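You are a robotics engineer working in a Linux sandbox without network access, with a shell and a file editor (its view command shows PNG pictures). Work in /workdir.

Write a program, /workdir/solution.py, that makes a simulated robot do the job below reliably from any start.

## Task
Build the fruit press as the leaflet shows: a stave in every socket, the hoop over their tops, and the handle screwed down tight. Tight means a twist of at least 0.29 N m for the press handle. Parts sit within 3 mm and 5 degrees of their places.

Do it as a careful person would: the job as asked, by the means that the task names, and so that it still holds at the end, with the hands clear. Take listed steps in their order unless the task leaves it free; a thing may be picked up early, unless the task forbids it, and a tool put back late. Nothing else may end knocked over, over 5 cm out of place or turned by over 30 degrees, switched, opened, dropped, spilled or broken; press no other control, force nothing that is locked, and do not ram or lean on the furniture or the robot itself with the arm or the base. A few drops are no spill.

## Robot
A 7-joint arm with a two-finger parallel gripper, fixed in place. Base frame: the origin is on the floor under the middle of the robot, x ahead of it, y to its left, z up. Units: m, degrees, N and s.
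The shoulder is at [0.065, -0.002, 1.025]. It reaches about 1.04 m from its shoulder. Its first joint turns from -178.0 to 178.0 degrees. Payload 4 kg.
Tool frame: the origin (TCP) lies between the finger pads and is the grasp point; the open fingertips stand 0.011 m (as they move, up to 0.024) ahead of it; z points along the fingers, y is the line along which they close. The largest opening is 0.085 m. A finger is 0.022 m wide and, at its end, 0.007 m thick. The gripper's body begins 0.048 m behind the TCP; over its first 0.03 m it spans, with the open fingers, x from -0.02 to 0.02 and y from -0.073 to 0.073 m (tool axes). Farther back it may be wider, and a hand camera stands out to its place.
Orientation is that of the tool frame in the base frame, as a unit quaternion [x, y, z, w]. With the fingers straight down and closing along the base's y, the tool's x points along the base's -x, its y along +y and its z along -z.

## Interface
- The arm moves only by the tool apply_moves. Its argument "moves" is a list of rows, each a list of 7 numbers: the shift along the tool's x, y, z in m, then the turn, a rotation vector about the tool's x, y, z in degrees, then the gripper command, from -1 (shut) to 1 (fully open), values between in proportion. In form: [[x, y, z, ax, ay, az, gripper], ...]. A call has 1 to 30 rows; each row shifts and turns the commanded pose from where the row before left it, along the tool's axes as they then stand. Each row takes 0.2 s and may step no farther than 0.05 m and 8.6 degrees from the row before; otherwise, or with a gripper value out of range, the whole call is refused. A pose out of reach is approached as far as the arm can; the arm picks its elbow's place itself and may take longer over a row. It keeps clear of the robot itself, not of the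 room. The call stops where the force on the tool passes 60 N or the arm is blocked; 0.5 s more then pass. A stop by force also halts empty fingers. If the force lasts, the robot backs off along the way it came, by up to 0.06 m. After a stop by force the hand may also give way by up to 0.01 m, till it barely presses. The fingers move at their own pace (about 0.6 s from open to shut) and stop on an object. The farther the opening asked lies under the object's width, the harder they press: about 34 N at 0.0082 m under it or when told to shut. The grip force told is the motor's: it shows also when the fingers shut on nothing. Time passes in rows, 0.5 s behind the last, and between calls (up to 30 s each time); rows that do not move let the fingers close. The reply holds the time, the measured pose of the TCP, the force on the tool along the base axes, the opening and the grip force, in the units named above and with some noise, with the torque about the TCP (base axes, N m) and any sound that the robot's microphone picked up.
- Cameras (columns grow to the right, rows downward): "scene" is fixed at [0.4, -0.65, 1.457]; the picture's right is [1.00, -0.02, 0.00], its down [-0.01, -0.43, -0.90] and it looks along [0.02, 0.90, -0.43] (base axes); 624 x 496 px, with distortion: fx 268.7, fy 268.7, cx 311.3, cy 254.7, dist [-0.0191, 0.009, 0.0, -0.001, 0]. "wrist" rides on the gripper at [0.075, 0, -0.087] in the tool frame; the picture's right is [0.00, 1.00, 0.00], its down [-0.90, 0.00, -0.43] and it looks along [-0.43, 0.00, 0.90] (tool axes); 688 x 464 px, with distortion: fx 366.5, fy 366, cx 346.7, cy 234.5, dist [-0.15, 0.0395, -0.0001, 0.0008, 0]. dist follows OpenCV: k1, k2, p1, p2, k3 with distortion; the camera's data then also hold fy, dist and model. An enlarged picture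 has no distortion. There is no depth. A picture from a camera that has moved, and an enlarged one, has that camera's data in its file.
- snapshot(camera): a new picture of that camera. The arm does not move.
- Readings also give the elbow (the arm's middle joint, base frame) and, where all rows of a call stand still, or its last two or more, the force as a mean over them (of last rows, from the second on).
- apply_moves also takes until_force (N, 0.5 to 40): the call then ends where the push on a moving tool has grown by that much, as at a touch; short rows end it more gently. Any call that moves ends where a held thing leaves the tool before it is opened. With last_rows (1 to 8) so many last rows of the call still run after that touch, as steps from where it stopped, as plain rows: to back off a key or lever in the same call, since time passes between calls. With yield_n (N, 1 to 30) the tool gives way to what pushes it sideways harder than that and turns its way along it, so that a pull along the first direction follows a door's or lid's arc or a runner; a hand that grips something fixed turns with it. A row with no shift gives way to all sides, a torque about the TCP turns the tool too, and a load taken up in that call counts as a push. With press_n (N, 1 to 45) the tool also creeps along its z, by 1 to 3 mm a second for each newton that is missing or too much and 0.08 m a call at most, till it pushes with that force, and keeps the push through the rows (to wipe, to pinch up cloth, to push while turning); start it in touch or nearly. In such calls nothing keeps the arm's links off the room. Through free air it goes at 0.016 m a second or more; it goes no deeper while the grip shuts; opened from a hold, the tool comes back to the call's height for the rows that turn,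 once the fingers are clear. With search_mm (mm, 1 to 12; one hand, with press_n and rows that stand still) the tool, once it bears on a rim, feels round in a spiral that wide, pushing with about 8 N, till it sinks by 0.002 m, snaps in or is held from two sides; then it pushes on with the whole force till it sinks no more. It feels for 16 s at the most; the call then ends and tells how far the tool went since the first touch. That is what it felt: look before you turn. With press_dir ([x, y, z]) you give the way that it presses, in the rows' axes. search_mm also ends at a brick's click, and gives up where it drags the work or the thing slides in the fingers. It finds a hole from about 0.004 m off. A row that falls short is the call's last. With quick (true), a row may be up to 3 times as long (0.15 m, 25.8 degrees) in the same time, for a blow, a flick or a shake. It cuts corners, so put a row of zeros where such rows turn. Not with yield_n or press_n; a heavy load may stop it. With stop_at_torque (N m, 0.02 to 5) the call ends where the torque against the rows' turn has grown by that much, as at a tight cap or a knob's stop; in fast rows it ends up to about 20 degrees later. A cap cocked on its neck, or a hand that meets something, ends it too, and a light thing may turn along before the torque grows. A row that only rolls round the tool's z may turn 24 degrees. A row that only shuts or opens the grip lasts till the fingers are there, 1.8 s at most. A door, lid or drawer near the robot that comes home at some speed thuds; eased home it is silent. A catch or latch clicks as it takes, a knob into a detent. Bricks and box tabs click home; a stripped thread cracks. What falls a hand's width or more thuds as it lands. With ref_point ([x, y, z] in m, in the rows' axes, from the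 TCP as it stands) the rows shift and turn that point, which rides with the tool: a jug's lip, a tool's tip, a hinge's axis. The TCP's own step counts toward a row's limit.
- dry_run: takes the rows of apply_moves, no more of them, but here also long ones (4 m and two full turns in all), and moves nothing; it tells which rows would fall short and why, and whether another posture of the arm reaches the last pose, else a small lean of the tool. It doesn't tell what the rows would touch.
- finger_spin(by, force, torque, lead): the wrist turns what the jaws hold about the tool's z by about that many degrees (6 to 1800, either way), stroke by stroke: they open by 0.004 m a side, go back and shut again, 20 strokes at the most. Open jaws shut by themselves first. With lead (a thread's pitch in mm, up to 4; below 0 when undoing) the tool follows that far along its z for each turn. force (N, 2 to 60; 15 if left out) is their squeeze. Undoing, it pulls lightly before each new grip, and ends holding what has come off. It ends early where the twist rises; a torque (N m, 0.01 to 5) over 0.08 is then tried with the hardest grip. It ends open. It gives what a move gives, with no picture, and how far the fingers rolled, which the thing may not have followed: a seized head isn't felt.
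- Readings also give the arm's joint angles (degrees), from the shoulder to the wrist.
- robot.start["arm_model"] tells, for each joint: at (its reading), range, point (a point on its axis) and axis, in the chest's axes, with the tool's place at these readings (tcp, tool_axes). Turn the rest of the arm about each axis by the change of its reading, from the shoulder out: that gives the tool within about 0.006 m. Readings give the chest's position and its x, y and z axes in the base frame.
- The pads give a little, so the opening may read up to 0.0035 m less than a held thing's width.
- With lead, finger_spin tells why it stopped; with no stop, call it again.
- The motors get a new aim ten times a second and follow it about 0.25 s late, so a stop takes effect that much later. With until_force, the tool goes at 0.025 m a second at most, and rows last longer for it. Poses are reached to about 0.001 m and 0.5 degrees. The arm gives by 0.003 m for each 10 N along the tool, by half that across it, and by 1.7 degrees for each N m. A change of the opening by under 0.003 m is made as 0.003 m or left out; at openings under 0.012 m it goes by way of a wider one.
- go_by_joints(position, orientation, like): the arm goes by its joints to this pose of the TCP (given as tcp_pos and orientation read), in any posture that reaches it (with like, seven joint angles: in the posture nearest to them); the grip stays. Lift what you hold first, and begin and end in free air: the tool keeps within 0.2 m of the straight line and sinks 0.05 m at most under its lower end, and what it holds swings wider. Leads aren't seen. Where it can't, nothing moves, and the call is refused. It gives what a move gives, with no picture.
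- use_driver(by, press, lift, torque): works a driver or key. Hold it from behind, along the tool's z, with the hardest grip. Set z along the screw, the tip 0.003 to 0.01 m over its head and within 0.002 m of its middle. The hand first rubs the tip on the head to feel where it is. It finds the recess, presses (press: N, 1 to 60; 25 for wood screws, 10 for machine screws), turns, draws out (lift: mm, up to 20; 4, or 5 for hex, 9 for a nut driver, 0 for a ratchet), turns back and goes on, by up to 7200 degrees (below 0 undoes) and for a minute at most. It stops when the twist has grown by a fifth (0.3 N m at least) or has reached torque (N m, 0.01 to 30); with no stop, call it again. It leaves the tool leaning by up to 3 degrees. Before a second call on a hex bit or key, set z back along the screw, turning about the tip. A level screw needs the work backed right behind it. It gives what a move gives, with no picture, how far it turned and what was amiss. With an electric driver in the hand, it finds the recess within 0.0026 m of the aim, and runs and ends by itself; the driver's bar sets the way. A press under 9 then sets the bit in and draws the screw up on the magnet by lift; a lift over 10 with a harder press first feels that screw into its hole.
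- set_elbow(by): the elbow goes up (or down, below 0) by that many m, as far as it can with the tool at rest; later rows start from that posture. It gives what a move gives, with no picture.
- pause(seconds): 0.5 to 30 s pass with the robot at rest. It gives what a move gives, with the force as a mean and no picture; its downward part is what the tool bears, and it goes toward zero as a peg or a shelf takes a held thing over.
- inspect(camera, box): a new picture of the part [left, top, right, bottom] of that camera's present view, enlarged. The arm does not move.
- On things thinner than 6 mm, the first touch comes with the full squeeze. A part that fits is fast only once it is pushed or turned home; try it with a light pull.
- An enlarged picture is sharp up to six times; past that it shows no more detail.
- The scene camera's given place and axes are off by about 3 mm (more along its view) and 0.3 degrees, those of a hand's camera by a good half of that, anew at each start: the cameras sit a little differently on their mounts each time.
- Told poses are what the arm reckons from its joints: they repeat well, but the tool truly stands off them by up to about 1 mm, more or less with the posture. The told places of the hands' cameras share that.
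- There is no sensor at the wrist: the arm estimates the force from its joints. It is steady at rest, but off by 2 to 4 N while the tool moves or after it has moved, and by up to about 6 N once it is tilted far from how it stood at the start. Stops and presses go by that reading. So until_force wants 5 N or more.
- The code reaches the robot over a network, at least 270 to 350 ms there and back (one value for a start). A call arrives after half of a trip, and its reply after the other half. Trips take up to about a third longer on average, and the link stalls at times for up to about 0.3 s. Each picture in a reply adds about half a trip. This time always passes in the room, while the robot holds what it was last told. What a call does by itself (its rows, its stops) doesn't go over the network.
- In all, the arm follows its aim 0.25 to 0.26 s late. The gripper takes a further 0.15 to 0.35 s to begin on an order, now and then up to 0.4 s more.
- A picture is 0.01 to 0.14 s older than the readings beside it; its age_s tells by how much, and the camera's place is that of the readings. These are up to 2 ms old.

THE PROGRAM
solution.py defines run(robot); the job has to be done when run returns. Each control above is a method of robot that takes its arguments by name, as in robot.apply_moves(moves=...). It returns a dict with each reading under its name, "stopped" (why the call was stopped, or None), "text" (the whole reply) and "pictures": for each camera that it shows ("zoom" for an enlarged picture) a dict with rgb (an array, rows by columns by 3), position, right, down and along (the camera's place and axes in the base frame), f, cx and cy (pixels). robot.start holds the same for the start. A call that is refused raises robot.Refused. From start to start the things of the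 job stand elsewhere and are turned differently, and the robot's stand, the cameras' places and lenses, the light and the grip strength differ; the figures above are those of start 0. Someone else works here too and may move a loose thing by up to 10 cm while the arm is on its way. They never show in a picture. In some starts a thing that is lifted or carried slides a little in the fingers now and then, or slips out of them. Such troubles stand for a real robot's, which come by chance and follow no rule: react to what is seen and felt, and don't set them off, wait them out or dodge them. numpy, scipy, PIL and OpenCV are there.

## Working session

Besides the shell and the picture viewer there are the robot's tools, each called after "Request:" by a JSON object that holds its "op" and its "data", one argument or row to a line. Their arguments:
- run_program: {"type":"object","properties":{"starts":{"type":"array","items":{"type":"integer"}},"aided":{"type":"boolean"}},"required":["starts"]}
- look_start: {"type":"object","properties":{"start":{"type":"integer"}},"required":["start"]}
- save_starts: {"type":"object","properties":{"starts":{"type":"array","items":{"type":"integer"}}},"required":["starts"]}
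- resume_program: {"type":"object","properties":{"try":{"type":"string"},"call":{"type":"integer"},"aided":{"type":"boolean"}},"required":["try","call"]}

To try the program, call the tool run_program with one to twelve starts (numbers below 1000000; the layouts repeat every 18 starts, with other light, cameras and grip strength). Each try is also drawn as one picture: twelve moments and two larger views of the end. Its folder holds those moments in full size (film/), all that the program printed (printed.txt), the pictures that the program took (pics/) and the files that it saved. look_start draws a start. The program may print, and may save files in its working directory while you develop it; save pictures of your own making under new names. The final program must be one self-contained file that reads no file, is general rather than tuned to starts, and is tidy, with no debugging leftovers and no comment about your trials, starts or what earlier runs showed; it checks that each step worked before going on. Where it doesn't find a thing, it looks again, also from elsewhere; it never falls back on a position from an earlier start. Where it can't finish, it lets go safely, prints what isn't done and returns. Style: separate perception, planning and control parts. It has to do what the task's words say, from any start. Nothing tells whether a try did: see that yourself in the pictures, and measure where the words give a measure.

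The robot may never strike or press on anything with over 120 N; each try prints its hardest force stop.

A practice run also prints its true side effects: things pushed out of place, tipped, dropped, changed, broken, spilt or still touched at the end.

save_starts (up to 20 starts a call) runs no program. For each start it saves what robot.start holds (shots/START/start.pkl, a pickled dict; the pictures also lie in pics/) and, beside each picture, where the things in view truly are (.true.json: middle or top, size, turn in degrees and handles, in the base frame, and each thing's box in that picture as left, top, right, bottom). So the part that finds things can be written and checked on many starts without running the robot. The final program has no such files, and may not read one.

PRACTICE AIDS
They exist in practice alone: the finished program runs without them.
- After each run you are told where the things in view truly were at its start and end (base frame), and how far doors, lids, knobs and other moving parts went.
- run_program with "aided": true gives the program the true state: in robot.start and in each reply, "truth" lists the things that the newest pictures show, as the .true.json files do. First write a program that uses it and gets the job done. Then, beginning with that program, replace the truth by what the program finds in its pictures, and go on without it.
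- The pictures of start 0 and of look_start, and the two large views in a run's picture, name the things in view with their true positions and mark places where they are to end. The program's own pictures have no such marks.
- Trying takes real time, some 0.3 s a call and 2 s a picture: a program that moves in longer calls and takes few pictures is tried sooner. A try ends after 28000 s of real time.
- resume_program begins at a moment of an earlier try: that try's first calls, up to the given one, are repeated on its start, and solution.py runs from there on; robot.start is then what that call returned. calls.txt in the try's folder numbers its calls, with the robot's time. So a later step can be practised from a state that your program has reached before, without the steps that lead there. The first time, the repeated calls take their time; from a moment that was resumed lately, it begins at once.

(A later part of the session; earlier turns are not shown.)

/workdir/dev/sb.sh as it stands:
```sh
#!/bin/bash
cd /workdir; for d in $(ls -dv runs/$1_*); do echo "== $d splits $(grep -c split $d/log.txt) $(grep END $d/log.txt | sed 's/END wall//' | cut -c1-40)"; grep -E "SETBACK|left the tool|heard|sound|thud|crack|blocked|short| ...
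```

```bash
cd /workdir && sed -n 431,851p src/2_perception.py
```

```text
    middle = apply(frame, kind.middle)
    spread = (30, 30, 30 if kind in (STAVE, HANDLE) or lean(frame) > 45 else 0.01)
    frame, close, sought = fit_outline([(view, hidden)], kind, slid(frame, middle), spread, reach)
    share, sight = close[0] / max(sought[0], 20), view.place - middle
    return Thing(kind, frame, float(sight @ sight / max(sight[2] * share, 0.001))), share


def hoop_spokes(view, frame, hidden):
    """For each spoke that is in sight, whether the hoop's top is darker there than the table on both its sides."""
    pixels = view.project(apply(frame, [circle(r, HOOP_HEIGHT, 72) for r in (0.028, 0.038, 0.058, 0.069, 0.09, 0.1)]))
    inside, top, outside = view.sample(view.channel("dark"), pixels).reshape(3, 2, -1).min(1)
    tint = np.maximum(abs(view.sample(view.channel("wood"), pixels)), abs(view.sample(view.channel("red"), pixels)))
    seen = (view.sample(hidden, pixels, outside=1.0) < 0.5).all(0)
    return ((top - np.maximum(inside, outside) > 0.04) & (tint[2:4].max(0) < 0.09))[seen]


def find_hoop(view, table, hidden):
    """The dark ring of the hoop's size in a picture, or None."""
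    step, top = 0.004, table + HOOP_HEIGHT
    axis = np.arange(-0.6, 0.6, step)
    grid = np.stack([*np.meshgrid(axis + view.place[0], axis + view.place[1]), np.full((len(axis),) * 2, top)], -1)
    pixels = view.project(grid)
    seen, dark = 1 - view.sample(hidden, pixels, outside=1.0), view.sample(view.channel("dark"), pixels)
    radius = np.hypot(*np.mgrid[-25:26, -25:26]) * step
    means, enough = [], True
    for low, high in ((0.02, HOOP_INNER - 0.008), (HOOP_INNER, HOOP_OUTER), (HOOP_OUTER + 0.008, 0.1)):
        band = ((radius > low) & (radius < high)).astype(np.float32)
        count = cv2.filter2D(seen, -1, band)
        enough &= count > 0.4 * band.sum()
        means.append(cv2.filter2D(dark * seen, -1, band) / (count + 1e-3))
    score = np.where(enough, means[1] - np.maximum(means[0], means[2]), 0)
    peaks = (score == cv2.dilate(score, np.ones((15, 15), np.uint8))) & (score > 0.03)
    for middle in grid[peaks][np.argsort(-score[peaks])[:5]]:
        frame = pose(middle - Z * HOOP_HEIGHT)
        spokes = hoop_spokes(view, frame, hidden)
        if len(spokes) > 30 and spokes.mean() > 0.75:
            thing, share = sighting(view, HOOP, frame, hidden, 0.008)
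            if share > 0.6:
                thing.doubt *= 72 / len(spokes)
                return thing
    return None


def find_things(view, table, hidden):
    """The loose parts that lie on the table in plain sight."""
    things = []
    for colour in ("wood", "red"):
        for patch, border in blobs(view.colour_mask(colour) & (hidden == 0), 80):
            best = None
            for kind, frame in guesses(view, colour, border, table):
                thing, share = sighting(view, kind, frame, hidden, 0.008)
                drawn = view.cover(thing.pieces()) & (hidden == 0)
                overlap = (drawn & patch).sum() / (drawn | patch).sum()
                if share > 0.6 and overlap > 0.75 and (best is None or share + overlap > best[0] + 0.12):
                    best = share + overlap, thing
            if best:
                cut_off = view.sample(hidden, view.project(np.vstack(best[1].pieces())), outside=1.0).mean()
                best[1].doubt *= 1 + 4 * cut_off
                things.append(best[1])
    hoop = find_hoop(view, table, hidden)
    return things + [hoop] if hoop else things


def presence(view, thing, hidden):
    """The share of a part's place in a picture that looks like the part; None where too little of it is in sight."""
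    if thing.kind is HOOP:
        spokes = hoop_spokes(view, thing.frame, hidden)
        return spokes.mean() if len(spokes) > 15 and unit(view.place - thing.middle)[2] > 0.75 else None
    drawn = view.cover(thing.pieces())
    seen = (drawn > 0) & (hidden == 0)
    if seen.sum() < max(150, 0.5 * drawn.sum()) or view.sample(drawn, view.project(thing.middle[None]))[0] < 1:
        return None
    return view.colour_mask(thing.kind.colour)[seen].mean()


def shown_gone(view, thing, hidden):
    share = presence(view, thing, hidden)
    return share is not None and share < 0.4


# ------------------------------------------------------------------ parts that have fallen anyhow

def behind_pan(view, pan, points):
    """Which of the points the pan hides from the camera."""
    hidden = False
    for level in (PAN_LEGS, RIM_TOP):
        share = (pan[2, 3] + level - points[..., 2]) / (view.place[2] - points[..., 2])
        crossing = points + share[..., None] * (view.place - points) - pan[:3, 3]
        hidden |= (share > 0) & (np.hypot(crossing[..., 0], crossing[..., 1]) < PAN_RADIUS)
    return hidden


def hidden_by_pan(view, pan, thing):
    """The pixels in which the pan hides a part, or cannot be told from it."""
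    points = apply(thing.frame, skin(thing.kind))
    behind = apply(pan, PAN_PIECES[0]) if thing.kind.colour == "red" else points[behind_pan(view, pan, points)]
    return view.cover([behind] if len(behind) > 2 else [], grow=5)


def fit_freely(sights, pan, thing):
    """Fits a part in any pose to several pictures. Gives it, and the numbers of matching and of sought points."""
    sights = [(view, hidden | hidden_by_pan(view, pan, thing)) for view, hidden in sights]
    fit = fit_outline(sights, thing.kind, tumbled(thing.frame, thing.middle), (10,) * 6, 0.006)
    free = Thing(thing.kind, fit[0])
    if free.middle[2] < pan[2, 3] + 0.07:
        level = fit_outline(sights, thing.kind, slid(settled(free, pan[2, 3]), free.middle), (10,) * 3, 0.003)
        if not askew(free, pan[2, 3]) or level[1].sum() > 0.92 * fit[1].sum():
            fit = level[0], np.maximum(level[1], fit[1]), np.maximum(level[2], fit[2])
    return Thing(thing.kind, fit[0], 0.3), *fit[1:]


def likely_poses(sights, pan, kind, near):
    """Poses in which a part would show its colour in all pictures that can see it, by a random climb."""
    maps = [cv2.GaussianBlur(np.where(hidden, 0, np.where(view.colour_mask(kind.colour), 1, -2)).astype(np.float32),
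                             (0, 0), 1.0) for view, hidden in sights]

    def evidence(points):
        return np.array([view.sample(image, view.project(points)) * ~behind_pan(view, pan, points)
                         for (view, _), image in zip(sights, maps)])

    def merit(places, turns):
        points = places[:, None] + body @ turns.as_matrix().transpose(0, 2, 1)
        return np.where(points[..., 2] > pan[2, 3] - 0.001, evidence(points).sum(0), -2.0).mean(1)

    axis = np.arange(-0.25, 0.25, 0.007)
    grid = np.stack(np.meshgrid(near[0] + axis, near[1] + axis, pan[2, 3] + np.arange(0.005, 0.21, 0.007)), -1)
    votes = evidence(grid)
    seeds = grid[((votes > 0.5).sum(0) >= 2) & (votes.min(0) > -0.5)]
    if len(seeds) < 4:
        return []
    chance, count = np.random.default_rng(0), 400
    body = 0.9 * (chance.choice(skin(kind), 50) - kind.middle)
    places, turns = chance.choice(seeds, count), Rotation.from_quat(chance.normal(size=(count, 4)))
    merits = merit(places, turns)
    for step, size in enumerate(np.geomspace(1, 0.08, 150)):
        if step % 30 == 29:
            best = np.argsort(-merits)[:len(merits) // 2]
            places, turns, merits = places[best], turns[best], merits[best]
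        jumps = chance.normal(size=(len(merits), 6)) * (chance.random((len(merits), 6)) < 0.4) * size
        new = places + turns.apply(jumps[:, :3] * 0.025), turns * Rotation.from_rotvec(jumps[:, 3:] * 0.7)
        better = (tried := merit(*new)) > merits
        places, merits = np.where(better[:, None], new[0], places), np.maximum(tried, merits)
        turns = Rotation.from_quat(np.where(better[:, None], new[1].as_quat(), turns.as_quat()))
    best = np.argsort(-merits)[:5]
    log("  hunt", kind.name, len(seeds), merits[best], (places[best[0]] * 1000).round())  #DEV
    return [pose(places[i], turns[i].as_matrix()) @ pose(-kind.middle) for i in best if merits[i] > 0.25]


def find_stray(sights, pan, kind, near):
    """A part of a kind that lies, leans or stands anyhow near a point, outside the hidden pixels; or None."""
    fits = [fit_freely(sights, pan, Thing(kind, frame @ pose(rotation=turn(Z * roll))))
            for frame in likely_poses(sights, pan, kind, near) for roll in ((0, 45, 90, 135) if kind is STAVE else (0,))]
    if not fits:
        return None
    thing, close, sought = fit_freely(sights, pan, max(fits, key=lambda fit: 2 * fit[1].sum() - fit[2].sum())[0])
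    log("  stray", P(thing.frame), close, sought)  #DEV
    return thing if close.sum() > 0.6 * sought.sum() and np.sum(close > 12) >= 2 else None


# ------------------------------------------------------------------ the part in the hand, and in its place

def sharp_edges(view, kind, frame):
    """A part's outline and the visible edges within it, with their image normals."""
    eye = apply(inverse(frame), view.place)
    rays = circle(1.0, 0.0, 60)
    points, outward = np.zeros((0, 3)), np.zeros((0, 3))
    if 0 < kind.bore < 0.01:
        bevel = 0.002 if kind is BLOCK else 0.001
        top, bottom = rays * kind.bore + Z * (kind.height - bevel), rays * kind.bore + Z * bevel
        passing = bottom + (eye - bottom) * (top[0, 2] - bevel) / (eye[2] - bevel)
        through = np.linalg.norm(passing[:, :2], axis=1) < kind.bore - 0.001
        points, outward = np.vstack([top, bottom[through]]), np.vstack([rays, rays[through]])
    if kind is PLATE:
        points = np.vstack([points, rays * (PLATE_HUB_RADIUS - 0.0005) + Z * (kind.height - 0.0005)])
        outward = np.vstack([outward, rays])
    border, normals = outline(view, kind, frame)
    return np.vstack([border, points]), np.vstack([normals, level_normals(view, frame, points, outward)])


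def fit_hold(view, held, enough=0.92):
    """The held part's pose in the tool frame, and the share of its edges that match.

    It can only have slid over the pads, likeliest downward, or turned between them.
    That is looked into unless enough of its edges are where they were.
    """
    kind, hidden = held.kind, view.hidden()
    pads = Z * (fingertip(view.gap) - 0.01)
    down = unit(-view.tool[2, :3] * [1, 0, 1])
    spread = (2, 0.5, 2, 2, 3, 2) if kind is HOOP else (2, 0.5, 2, 0.5, 3, 0.5)
    sags = np.outer((0, 2, 4, 6, 8) if kind is HOOP else 0, unit(np.cross(held.middle * Y, down)))
    wood = (view.channel("wood") > 0.05).astype(np.uint8)

    def pose_of(x):
        return view.tool @ tumbled(held.frame, pads)(x)

    def telling(pixels, normals):
        return (1 - view.sample(hidden, pixels, outside=1.0)) * (0.15 + abs(normals[:, 1]))

    def refined(start):
        x = np.zeros(6)
        for reach in (3 if kind is STAVE else 2, 1):
            frame = pose_of(start + x)
            edges = find_edges(view, None, frame, *sharp_edges(view, kind, frame), reach, hidden)
            if len(edges.points) < 15:
                return start, 0.0
            x = solve(lambda v: edges.misfit(view, pose_of(start + v)), x, spread, (reach + 1) / 2)
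        frame = pose_of(start + x)
        points, normals = sharp_edges(view, kind, frame)
        close = abs(edges.misfit(view, frame)) < 1.2
        if kind is STAVE:
            close &= view.sample(wood, edges.pixels - 4 * edges.normals) > 0.5
        sought = telling(view.project(apply(frame, points)), normals).sum()
        return start + x, telling(edges.pixels, edges.normals)[close].sum() / sought

    def merit(fit):
        x, share = fit
        sunk = max(x[:3] @ down, 0)
        return share - 0.015 * np.sqrt(sunk) - 0.03 * np.sqrt(abs(x - np.r_[down * sunk, 0, 0, 0]).sum())

    def best_starts(slides, angles, count):
        starts = []
        for angle in angles:
            frame = pose_of(np.r_[0, 0, 0, 0, angle, 0])
            points, normals = sharp_edges(view, kind, frame)
            pixels = view.project(apply(frame, points) + (slides @ view.tool[:3, :3].T * MM)[:, None])
            weight, contrast = telling(pixels, normals), view.contrast(pixels, normals)
            if kind is STAVE:
                contrast *= view.sample(wood, pixels - 4 * normals)
            score = (weight * contrast / (contrast + 0.012)).sum(1) / (weight.sum(1) + 3)
            starts.append((score.max(), np.r_[slides[score.argmax()], 0, angle, 0]))
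        return [x for _, x in sorted(starts, key=lambda start: -start[0])[:count]]

    fits = [refined(np.zeros(6))]
    if fits[0][1] < enough:
        fits += [refined(np.r_[down * sunk, sag]) for sunk in range(2, 16, 2) for sag in sags]
    if max(fits, key=merit)[1] < min(enough, 0.8):
        sight = unit(pads - CAMERA_PLACE)
        slides = np.array([np.cross(Y, sight) * across + sight * deep
                           for across in np.arange(-12, 12.1, 0.5) for deep in np.arange(-9, 12.1, 1.5)])
        fits += map(refined, best_starts(slides, np.arange(-20, 20.1, 0.5 if kind is STAVE else 2.0), 6))
    x, share = max(fits, key=merit)
    return inverse(view.tool) @ pose_of(x), share


def seat_share(views, thing, spindle, others):
    """The share of a part's edges that pictures show in its place, give or take the play of its seat."""
    close = sought = 0
    pose_of = tumbled(thing.frame, thing.frame[:3, 3])
    for view in views:
        far = np.linalg.norm(thing.middle - view.place)
        hidden = view.hidden([spindle] + [piece for piece in others if np.linalg.norm(piece.mean(0) - view.place) < far])
        x = np.zeros(6)
        for reach in narrowing(0.003 * view.scale(thing.middle), 1.5):
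            edges = find_edges(view, None, pose_of(x), *sharp_edges(view, thing.kind, pose_of(x)), reach, hidden)
            x = solve(lambda v: edges.misfit(view, pose_of(v)), x, (0.5, 0.5, 0.5, 1, 1, 1), (reach + 1) / 2)
        close += np.sum(abs(edges.misfit(view, pose_of(np.clip(x, -3, 3)))) < 1.2)
        sought += edges.sought
        log("    seat", x, edges.sought)  #DEV
    return close / max(sought, 30)


def handle_turn(view, handle):
    """By how many degrees the handle on the spindle is turned from where it is thought to be; or None."""
    hidden, red = view.hidden(), view.colour_mask("red").astype(np.uint8)
    bar = np.array([[s * r, y, 0.02] for y in (0, -0.016, 0.016) for s in (-1, 1) for r in np.arange(0.02, 0.056, 0.004)])

    def merit(angle):
        pixels = view.project(apply(handle.frame @ pose(rotation=turn(Z * angle)), bar)).reshape(3, -1, 2)
        on, *beside = view.sample(red, pixels)
        return np.sum(on - np.mean(beside, 0)) - abs(angle) / 90

    frame = handle.frame @ pose(rotation=turn(Z * max(range(-90, 90, 3), key=merit)))
    seen, share = sighting(view, HANDLE, frame, hidden, 0.006)
    log("  handle", P(inverse(handle.frame) @ seen.frame), round(share, 2))  #DEV
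    if share < 0.45 or apart(seen.frame, handle.frame) > 0.006:
        return None
    return wrap(bearing(seen.frame[:3, 0]) - bearing(handle.frame[:3, 0]), 180)


# ------------------------------------------------------------------ what is known

def same_part(a, b):
    """Whether two sightings are of one kind and take up the same room."""
    if a.kind is not b.kind:
        return False
    core = np.outer(np.linspace(0.05, 0.95, 10), Z * STAVE_LENGTH) if a.kind is STAVE else [a.kind.middle]
    return part_solids(b.kind, b.frame)[0].distance(apply(a.frame, core)).min() < 0.002


class World:
    """The pan, the leaflet and the loose parts; in the pan's frame, the parts built in and the one that is due."""

    def __init__(self):
        self.pan = self.leaflet = self.area = self.due = None
        self.loose, self.built = [], []

    @property
    def table(self):
        return self.pan[2, 3]

    def placed(self, part):
        return Thing(part.kind, self.pan @ part.frame)

    def press_parts(self):
        return [self.placed(part) for part in self.built]

    def press_pieces(self, pan=None):
        """The convex pieces of pan, spindle and built-in parts, with the pan where it is or at another pose."""
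        return [apply(self.pan if pan is None else pan, piece) for piece in (*PAN_PIECES, *all_pieces(self.built))]

    def leaflet_pieces(self):
        sheet = [(u * LEAFLET_DEPTH, s * (LEAFLET_WIDTH / 2 + 0.02), u * LEAFLET_HEIGHT) for u in (0, 1) for s in (-1, 1)]
        return [] if self.leaflet is None else [apply(self.leaflet, sheet)]

    def explained(self, view, but=None):
        """The pixels taken by the hand and by all that is known, but for the pan itself and for one loose part."""
        others = [t for t in self.loose if but is None or not same_part(t, but)]
        return view.hidden(self.press_pieces()[1:] + self.leaflet_pieces() + all_pieces(others))

    def left(self, kind):
        return kind.count - sum(t.kind is kind for t in self.built)

    def of_kind(self, kind):
        """The loose parts of a kind: the surest sightings, and no more of them than are left."""
        return sorted((t for t in self.loose if t.kind is kind), key=lambda t: t.doubt)[:self.left(kind)]

    def missing(self):
        return [kind for kind in KINDS if len(self.of_kind(kind)) < self.left(kind)]

    def askew(self, thing):
        return askew(thing, self.table)

    def add(self, thing):
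        self.forget(thing)
        self.loose.append(thing.right_way_up())

    def forget(self, thing):
        self.loose = [t for t in self.loose if not same_part(t, thing)]

    def on_table(self, point):
        """How far a point lies inside the part of the table where things were seen."""
        return cv2.pointPolygonTest(self.area, (float(point[0]), float(point[1])), True)

    def note_area(self):
        self.loose = [t for kind in KINDS for t in self.of_kind(kind)]
        points = all_pieces(self.loose) + self.press_pieces()
        self.area = cv2.convexHull(np.vstack(points)[:, :2].astype(np.float32))

    def plausible(self, point, beyond=0.2):
        """Whether a part could lie at a point, at most that far beyond the known part of the table."""
        if np.linalg.norm(point - self.pan[:3, 3]) > 0.75 or (self.area is not None and self.on_table(point) < -beyond):
            return False
        if self.leaflet is None:
            return True
        x, y, _ = apply(inverse(self.leaflet), point)
        return x < 0 or (abs(y) > LEAFLET_WIDTH / 2 and x < 0.3)

    def take_in(self, view, hidden, things):
        """Adds what one picture shows, and forgets what it shows to be gone."""
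        kept = [old for old in self.loose if not shown_gone(view, old, hidden)]
        for new in things:
            if self.left(new.kind) and self.plausible(new.middle, 0.2 if new.doubt < 1.0 else 0.0):
                twins = [old for old in kept if same_part(old, new)]
                better = [old for old in twins if old.doubt < 0.7 * new.doubt or self.askew(old)]
                kept = [old for old in kept if old not in twins] + (better or [new])
        self.loose = kept
        self.loose = [t for t in kept if t.doubt < 1.0 or t in self.of_kind(t.kind)]

    def reconcile(self, views, near):
        """Checks the loose parts against pictures of a place from several sides, and seeks the missing ones there."""
        for old in sorted(self.loose, key=lambda t: -t.doubt):
            if old in self.loose and old.kind is not HOOP and np.linalg.norm(old.middle - near) < 0.3:
                thing, close, sought = fit_freely([(v, self.explained(v, old)) for v in views], self.pan, old)
                if np.sum(sought > 15) >= 2:
                    self.loose.remove(old)
                    if close.sum() > 0.6 * sought.sum():
                        self.add(thing)
                    if close.sum() < 0.75 * sought.sum() or self.askew(thing): log("  check", old.kind.name, (old.middle * 1000).round(), ((thing.middle - old.middle) * 1000).round(1), self.askew(thing), close, sought)  #DEV
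        for kind in KINDS:
            for _ in range(0 if kind is HOOP else self.left(kind) - len(self.of_kind(kind))):
                sights = [(v, self.explained(v) | v.cover(self.press_pieces()[:kind is HANDLE], 5)) for v in views]
                thing = find_stray(sights, self.pan, kind, near)
                if thing is None or not self.plausible(thing.middle):
                    break
                self.add(thing)
        if self.due is not None:
            self._adopt(views)

    def _adopt(self, views):
        """Counts the part that is due as built in, if it turns out to be in its place."""
        seat = self.placed(self.due)
        there = [t for t in self.loose if t.kind is seat.kind and np.linalg.norm(t.middle - seat.middle) < 0.004
                 and (t.kind is not STAVE or lean(t.frame) < 5)]
        if there or (seat.kind in self.missing() and self.due_share(views) > 0.6):
            self.forget(seat)
            self.build_in()

    def due_share(self, views):
        _, spindle, *others = self.press_pieces()
        return seat_share(views, self.placed(self.due), spindle, others)

    def build_in(self):
        self.built.append(self.due)
        self.due = None

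    def unexplained(self, views):
        """The places on the table where pictures show wood or paint that no known part accounts for, largest first."""
        patches = []
        for view in views:
            hidden = cv2.dilate(self.explained(view) | view.cover(self.press_pieces()), np.ones((7, 7), np.uint8))
            for _, border in blobs((view.colour_mask("wood") | view.colour_mask("red")) & (hidden == 0), 60):
                middle, length, width, _ = footprint(view, border, self.table + 0.012)
                if length < 0.3 and width > 0.008 and self.plausible(middle, 0.12):
                    patches.append((length * width, middle))
        places = []
        for _, middle in sorted(patches, key=lambda patch: -patch[0]):
            if all(np.linalg.norm(middle - other) > 0.1 for other in places):
                places.append(middle)
        return places
```

```bash
cd /workdir && cat src/4_control.py; bash dev/sb.sh 023
```

```text
# =====================================================================================
# Control
# =====================================================================================

class Setback(Exception):
    """A step did not work; it may be tried again, after a look at the place if one is given."""

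    def __init__(self, what, place=None):
        super().__init__(what)
        self.place = place


class NoWay(Setback):
    """The hand cannot get to where it was to go."""


class Slipped(Setback):
    """The held part has left the fingers."""


class Arm:
    """Moves the arm and the gripper. Keeps the newest readings, and the commanded pose as aim."""
    ROW_TIME, ROW_TURN, ROWS = 0.2, 8.0, 30

    def __init__(self, robot):
        self.robot = robot
        self.reading = robot.start
        self.aim = self.tool
        self.opening = FULL_OPENING
        self.held_width = None

    @property
    def tool(self):
        return pose(self.reading["tcp_pos"], Rotation.from_quat(self.reading["orientation"]).as_matrix())

    @property
    def q(self):
        return np.array(self.reading["joint angles"], float)

    @property
    def gap(self):
        return float(np.clip(self.reading["finger_gap"], 0, FULL_OPENING))

    @property
    def force(self):
        return np.array(self.reading.get("mean force") or self.reading["force"], float)

    @property
    def twist(self):
        return float(self.reading["moment"][2])

    def _note(self, reply, path):
        """Keeps a reply's readings and how far along path the call got; tells whether it was cut short."""
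        self.reading, stopped = reply, bool(reply.get("stopped"))
        self.aim = min(path, key=lambda at: difference(at, self.tool)) if stopped else path[-1]
        if difference(self.aim, self.tool) > 0.015 or "now the measured" in reply["text"]:
            self.aim = self.tool
        if self.held_width is not None and (self.gap < self.held_width - 0.007 or "left the tool" in reply["text"]):
            self.held_width = None
            raise Slipped("the part slipped out of the fingers")
        return stopped

    def _run(self, targets, **options):
        """One row to each target. Rows are rounded as the robot takes them, so no error adds up."""
        grip = float(np.clip(2 * self.opening / FULL_OPENING - 1, -1, 1))
        for first in range(0, len(targets), self.ROWS):
            rows, path = [], [self.aim]
            for target in targets[first:first + self.ROWS]:
                step = inverse(path[-1]) @ target
                shift, spin = step[:3, 3].round(4), turn_vector(step[:3, :3]).round(1)
                rows.append([*map(float, shift), *map(float, spin), grip])
                path += between(path[-1], path[-1] @ pose(shift, turn(spin)), 12)
            if self._note(self.robot.apply_moves(moves=rows, **options), path):
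                return True
        return False

    def line(self, *goals, speed=0.12, **options):
        """Goes in straight lines through the goals; speed is one for all or one for each. True if stopped."""
        targets = []
        for start, goal, pace in zip((self.aim,) + goals, goals, np.broadcast_to(speed, len(goals))):
            step = inverse(start) @ goal
            count = max(np.linalg.norm(step[:3, 3]) / (pace * self.ROW_TIME),
                        np.linalg.norm(turn_vector(step[:3, :3])) / self.ROW_TURN, 1)
            targets += between(start, goal, int(np.ceil(count)))
        return self._run(targets, **options)

    def rise(self, by, speed=0.12, **options):
        return self.line(shifted(self.aim, Z * by), speed=speed, **options)

    def hold_still(self, rows, **options):
        return self._run([self.aim] * rows, **options)

    def roll(self, angle, step, advance=0.0, axis=np.eye(4), **options):
        """Turns in steps about the z of a frame given in the tool's, advancing along it. True if stopped."""
        shares = np.linspace(0, 1, int(np.ceil(abs(angle) / step)) + 1)[1:]
        return self._run([self.aim @ axis @ pose(Z * advance * s, turn(Z * angle * s)) @ inverse(axis)
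                          for s in shares], **options)

    def by_joints(self, tool, q):
        reply = self.robot.go_by_joints(
            position=tool[:3, 3].tolist(), orientation=Rotation.from_matrix(tool[:3, :3]).as_quat().tolist(),
            like=[float(v) for v in q])
        return self._note(reply, [tool])

    def feel_in(self, force):
        """Presses down on what the held part bears on, and feels round for the way in."""
        self._press([self.aim] * 2, force, search_mm=4)

    def wipe(self, stroke, force):
        """Presses down, and keeps pressing along a level stroke."""
        count = 1 + int(np.linalg.norm(stroke) / 0.006)
        self._press([self.aim] * 3 + between(self.aim, shifted(self.aim, stroke), count), force)

    def _press(self, targets, force, **options):
        self._run(targets, press_n=force, press_dir=(-self.aim[2, :3]).round(3).tolist(), **options)
        self.aim = pose(self.tool[:3, 3], self.aim[:3, :3])

    def open(self, opening):
        self.held_width = None
        self.opening = min(opening, FULL_OPENING)
        for _ in range(3):
            self.hold_still(1)
            if abs(self.gap - self.opening) < 0.003:
                return

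    def grip(self, width):
        """Shuts the fingers; tells whether they stopped on something of that width."""
        self.opening = 0.0
        self.hold_still(1)
        if self.gap > width + 0.002:
            self.hold_still(2)
        if not width - 0.005 < self.gap < width + 0.003:
            return False
        self.held_width = width
        return True


class Eyes:
    """Takes pictures and turns them into Views with the colour cast and the mounting error taken out."""

    def __init__(self, robot, arm):
        self.robot, self.arm = robot, arm
        self.white = white_balance(robot.start["pictures"]["wrist"])
        self.mount = np.zeros(6)
        self.tool_from_camera = []

    def _view(self, picture):
        camera = told_camera(picture)
        self.tool_from_camera.append(inverse(camera) @ self.arm.tool)
        tool = camera @ rigid(np.median(self.tool_from_camera, axis=0))
        return View(picture, self.white, self.mount, tool, self.arm.gap)

    def wide(self):
        return self._view(self.robot.snapshot(camera="wrist")["pictures"]["wrist"])

    def enlarged(self, wide, points):
        """An enlarged picture of the place of the points in a wide picture from the same pose."""
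        return self._view(self.robot.inspect(camera="wrist", box=wide.box_around(points))["pictures"]["zoom"])

    def scene(self):
        picture = self.robot.snapshot(camera="scene")["pictures"]["scene"]
        return View(picture, white_balance(picture))


== runs/023_start1 splits 6 [612 1366s]  20:36:30 cpu 49.327739656
1 [94 228s] the fingers did not get a good hold of the block
== runs/023_start2 splits 12 [695 1564s]  20:39:01 cpu 66.977034125
1 [81 187s]    ! go_by_joints heard: thud | stopped: the held thing left the tool; the commanded pose is now the measured one
1 [81 187s] the part slipped out of the fingers
1 [159 388s]   rivals [np.float64(0.9072164948453608)] 0.014697793767414723
1 [159 388s] the stave does not lie as it did
1 [339 773s]    ! go_by_joints stopped: the held thing left the tool; the commanded pose is now the measured one
1 [339 773s] the part slipped out of the fingers
1 [460 1044s]    ! go_by_joints stopped: the held thing left the tool; the commanded pose is now the measured one
1 [460 1044s] the part slipped out of the fingers
1 [585 1315s]    ! go_by_joints stopped: the held thing left the tool; the commanded pose is now the measured one
1 [585 1315s] the part slipped out of the fingers
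== runs/023_start3 splits 6 [644 1367s]  20:33:40 cpu 68.360507958
1 [63 130s]    ! apply_moves stopped in row 1: the held thing left the tool; the commanded pose is now the measured one
1 [63 130s] the part slipped out of the fingers
1 [98 216s]    ! apply_moves stopped in row 1: the held thing left the tool; the commanded pose is now the measured one
1 [98 216s] the part slipped out of the fingers
1 [317 675s]    ! go_by_joints stopped: the held thing left the tool; the commanded pose is now the measured one
1 [317 675s] the part slipped out of the fingers
== runs/023_start5 splits 1 [607 1285s]  20:35:30 cpu 54.243801602
== runs/023_start6 splits 4 [553 1427s]  20:32:43 cpu 197.976265868
1 [156 360s]    ! go_by_joints stopped: the held thing left the tool; the commanded pose is now the measured one
1 [156 360s] the part slipped out of the fingers
8 [492 1128s] no stave can be taken
== runs/023_start7 splits 6 [537 1248s]  20:29:15 cpu 88.596473104
1 [147 336s]    ! go_by_joints heard: thud | stopped: the held thing left the tool; the commanded pose is now the measured one
1 [147 336s] the part slipped out of the fingers
1 [211 478s]    ! go_by_joints stopped: the held thing left the tool; the commanded pose is now the measured one
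1 [211 478s] the part slipped out of the fingers
8 [481 1032s] no stave can be taken
== runs/023_start10 splits 9 [714 1673s]  20:41:30 cpu 75.269630258
1 [156 370s] the part slipped out of the fingers
1 [189 463s]    ! go_by_joints stopped: the held thing left the tool; the commanded pose is now the measured one
1 [189 463s] the part slipped out of the fingers
1 [235 578s]    ! apply_moves stopped in row 2: the held thing left the tool; the commanded pose is now the measured one
1 [235 578s] the part slipped out of the fingers
1 [341 825s]    ! apply_moves stopped in row 2: the held thing left the tool; the commanded pose is now the measured one
1 [341 825s] the part slipped out of the fingers
1 [391 952s]    ! go_by_joints stopped: the held thing left the tool; the commanded pose is now the measured one
1 [391 952s] the part slipped out of the fingers
1 [591 1383s]    ! apply_moves stopped in row 2: the held thing left the tool; the commanded pose is now the measured one
1 [591 1383s] the part slipped out of the fingers
== runs/023_start11 splits 1 [659 1467s]  20:36:46 cpu 80.229471404
1 [39 75s]    ! go_by_joints stopped: the held thing left the tool; the commanded pose is now the measured one
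1 [39 75s] the part slipped out of the fingers
1 [67 151s]    ! apply_moves heard: thud
1 [67 151s] the part slipped out of the fingers
1 [80 187s]   rivals [] 0.0008748387045715428
1 [80 187s] the plate does not lie as it did
1 [173 400s] the fingers did not get a good hold of the stave
1 [553 1221s]    ! go_by_joints heard: thud | stopped: the held thing left the tool; the commanded pose is now the measured one
1 [553 1221s] the part slipped out of the fingers
== runs/023_start13 splits 5 [679 1547s]  20:39:39 cpu 67.277839183
1 [108 258s] the fingers did not get a good hold of the stave
1 [342 765s]    ! go_by_joints stopped: the held thing left the tool; the commanded pose is now the measured one
1 [342 765s] the part slipped out of the fingers
1 [381 872s]   rivals [np.float64(0.9453125)] 0.04
1 [381 872s] the stave does not lie as it did
1 [549 1242s]    ! apply_moves stopped in row 1: the held thing left the tool; the commanded pose is now the measured one
1 [549 1242s] the part slipped out of the fingers
== runs/023_start15 splits 2 [584 1258s]  20:33:08 cpu 61.439272625
== runs/023_start16 splits 5 [602 1283s]  20:34:40 cpu 52.986092889
== runs/023_start17 splits 10 [704 1589s]  20:40:26 cpu 73.069399472
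1 [104 226s]   rivals [] 0.016629759546080217
1 [104 226s] the stave does not lie as it did
1 [148 343s]    ! apply_moves stopped in row 2: the held thing left the tool; the commanded pose is now the measured one
1 [148 343s] the part slipped out of the fingers
1 [228 530s]    ! go_by_joints stopped: the held thing left the tool; the commanded pose is now the measured one
1 [228 530s] the part slipped out of the fingers
1 [255 608s]   rivals [] 0.04
1 [255 608s] the stave does not lie as it did
1 [429 978s] the part slipped out of the fingers
```

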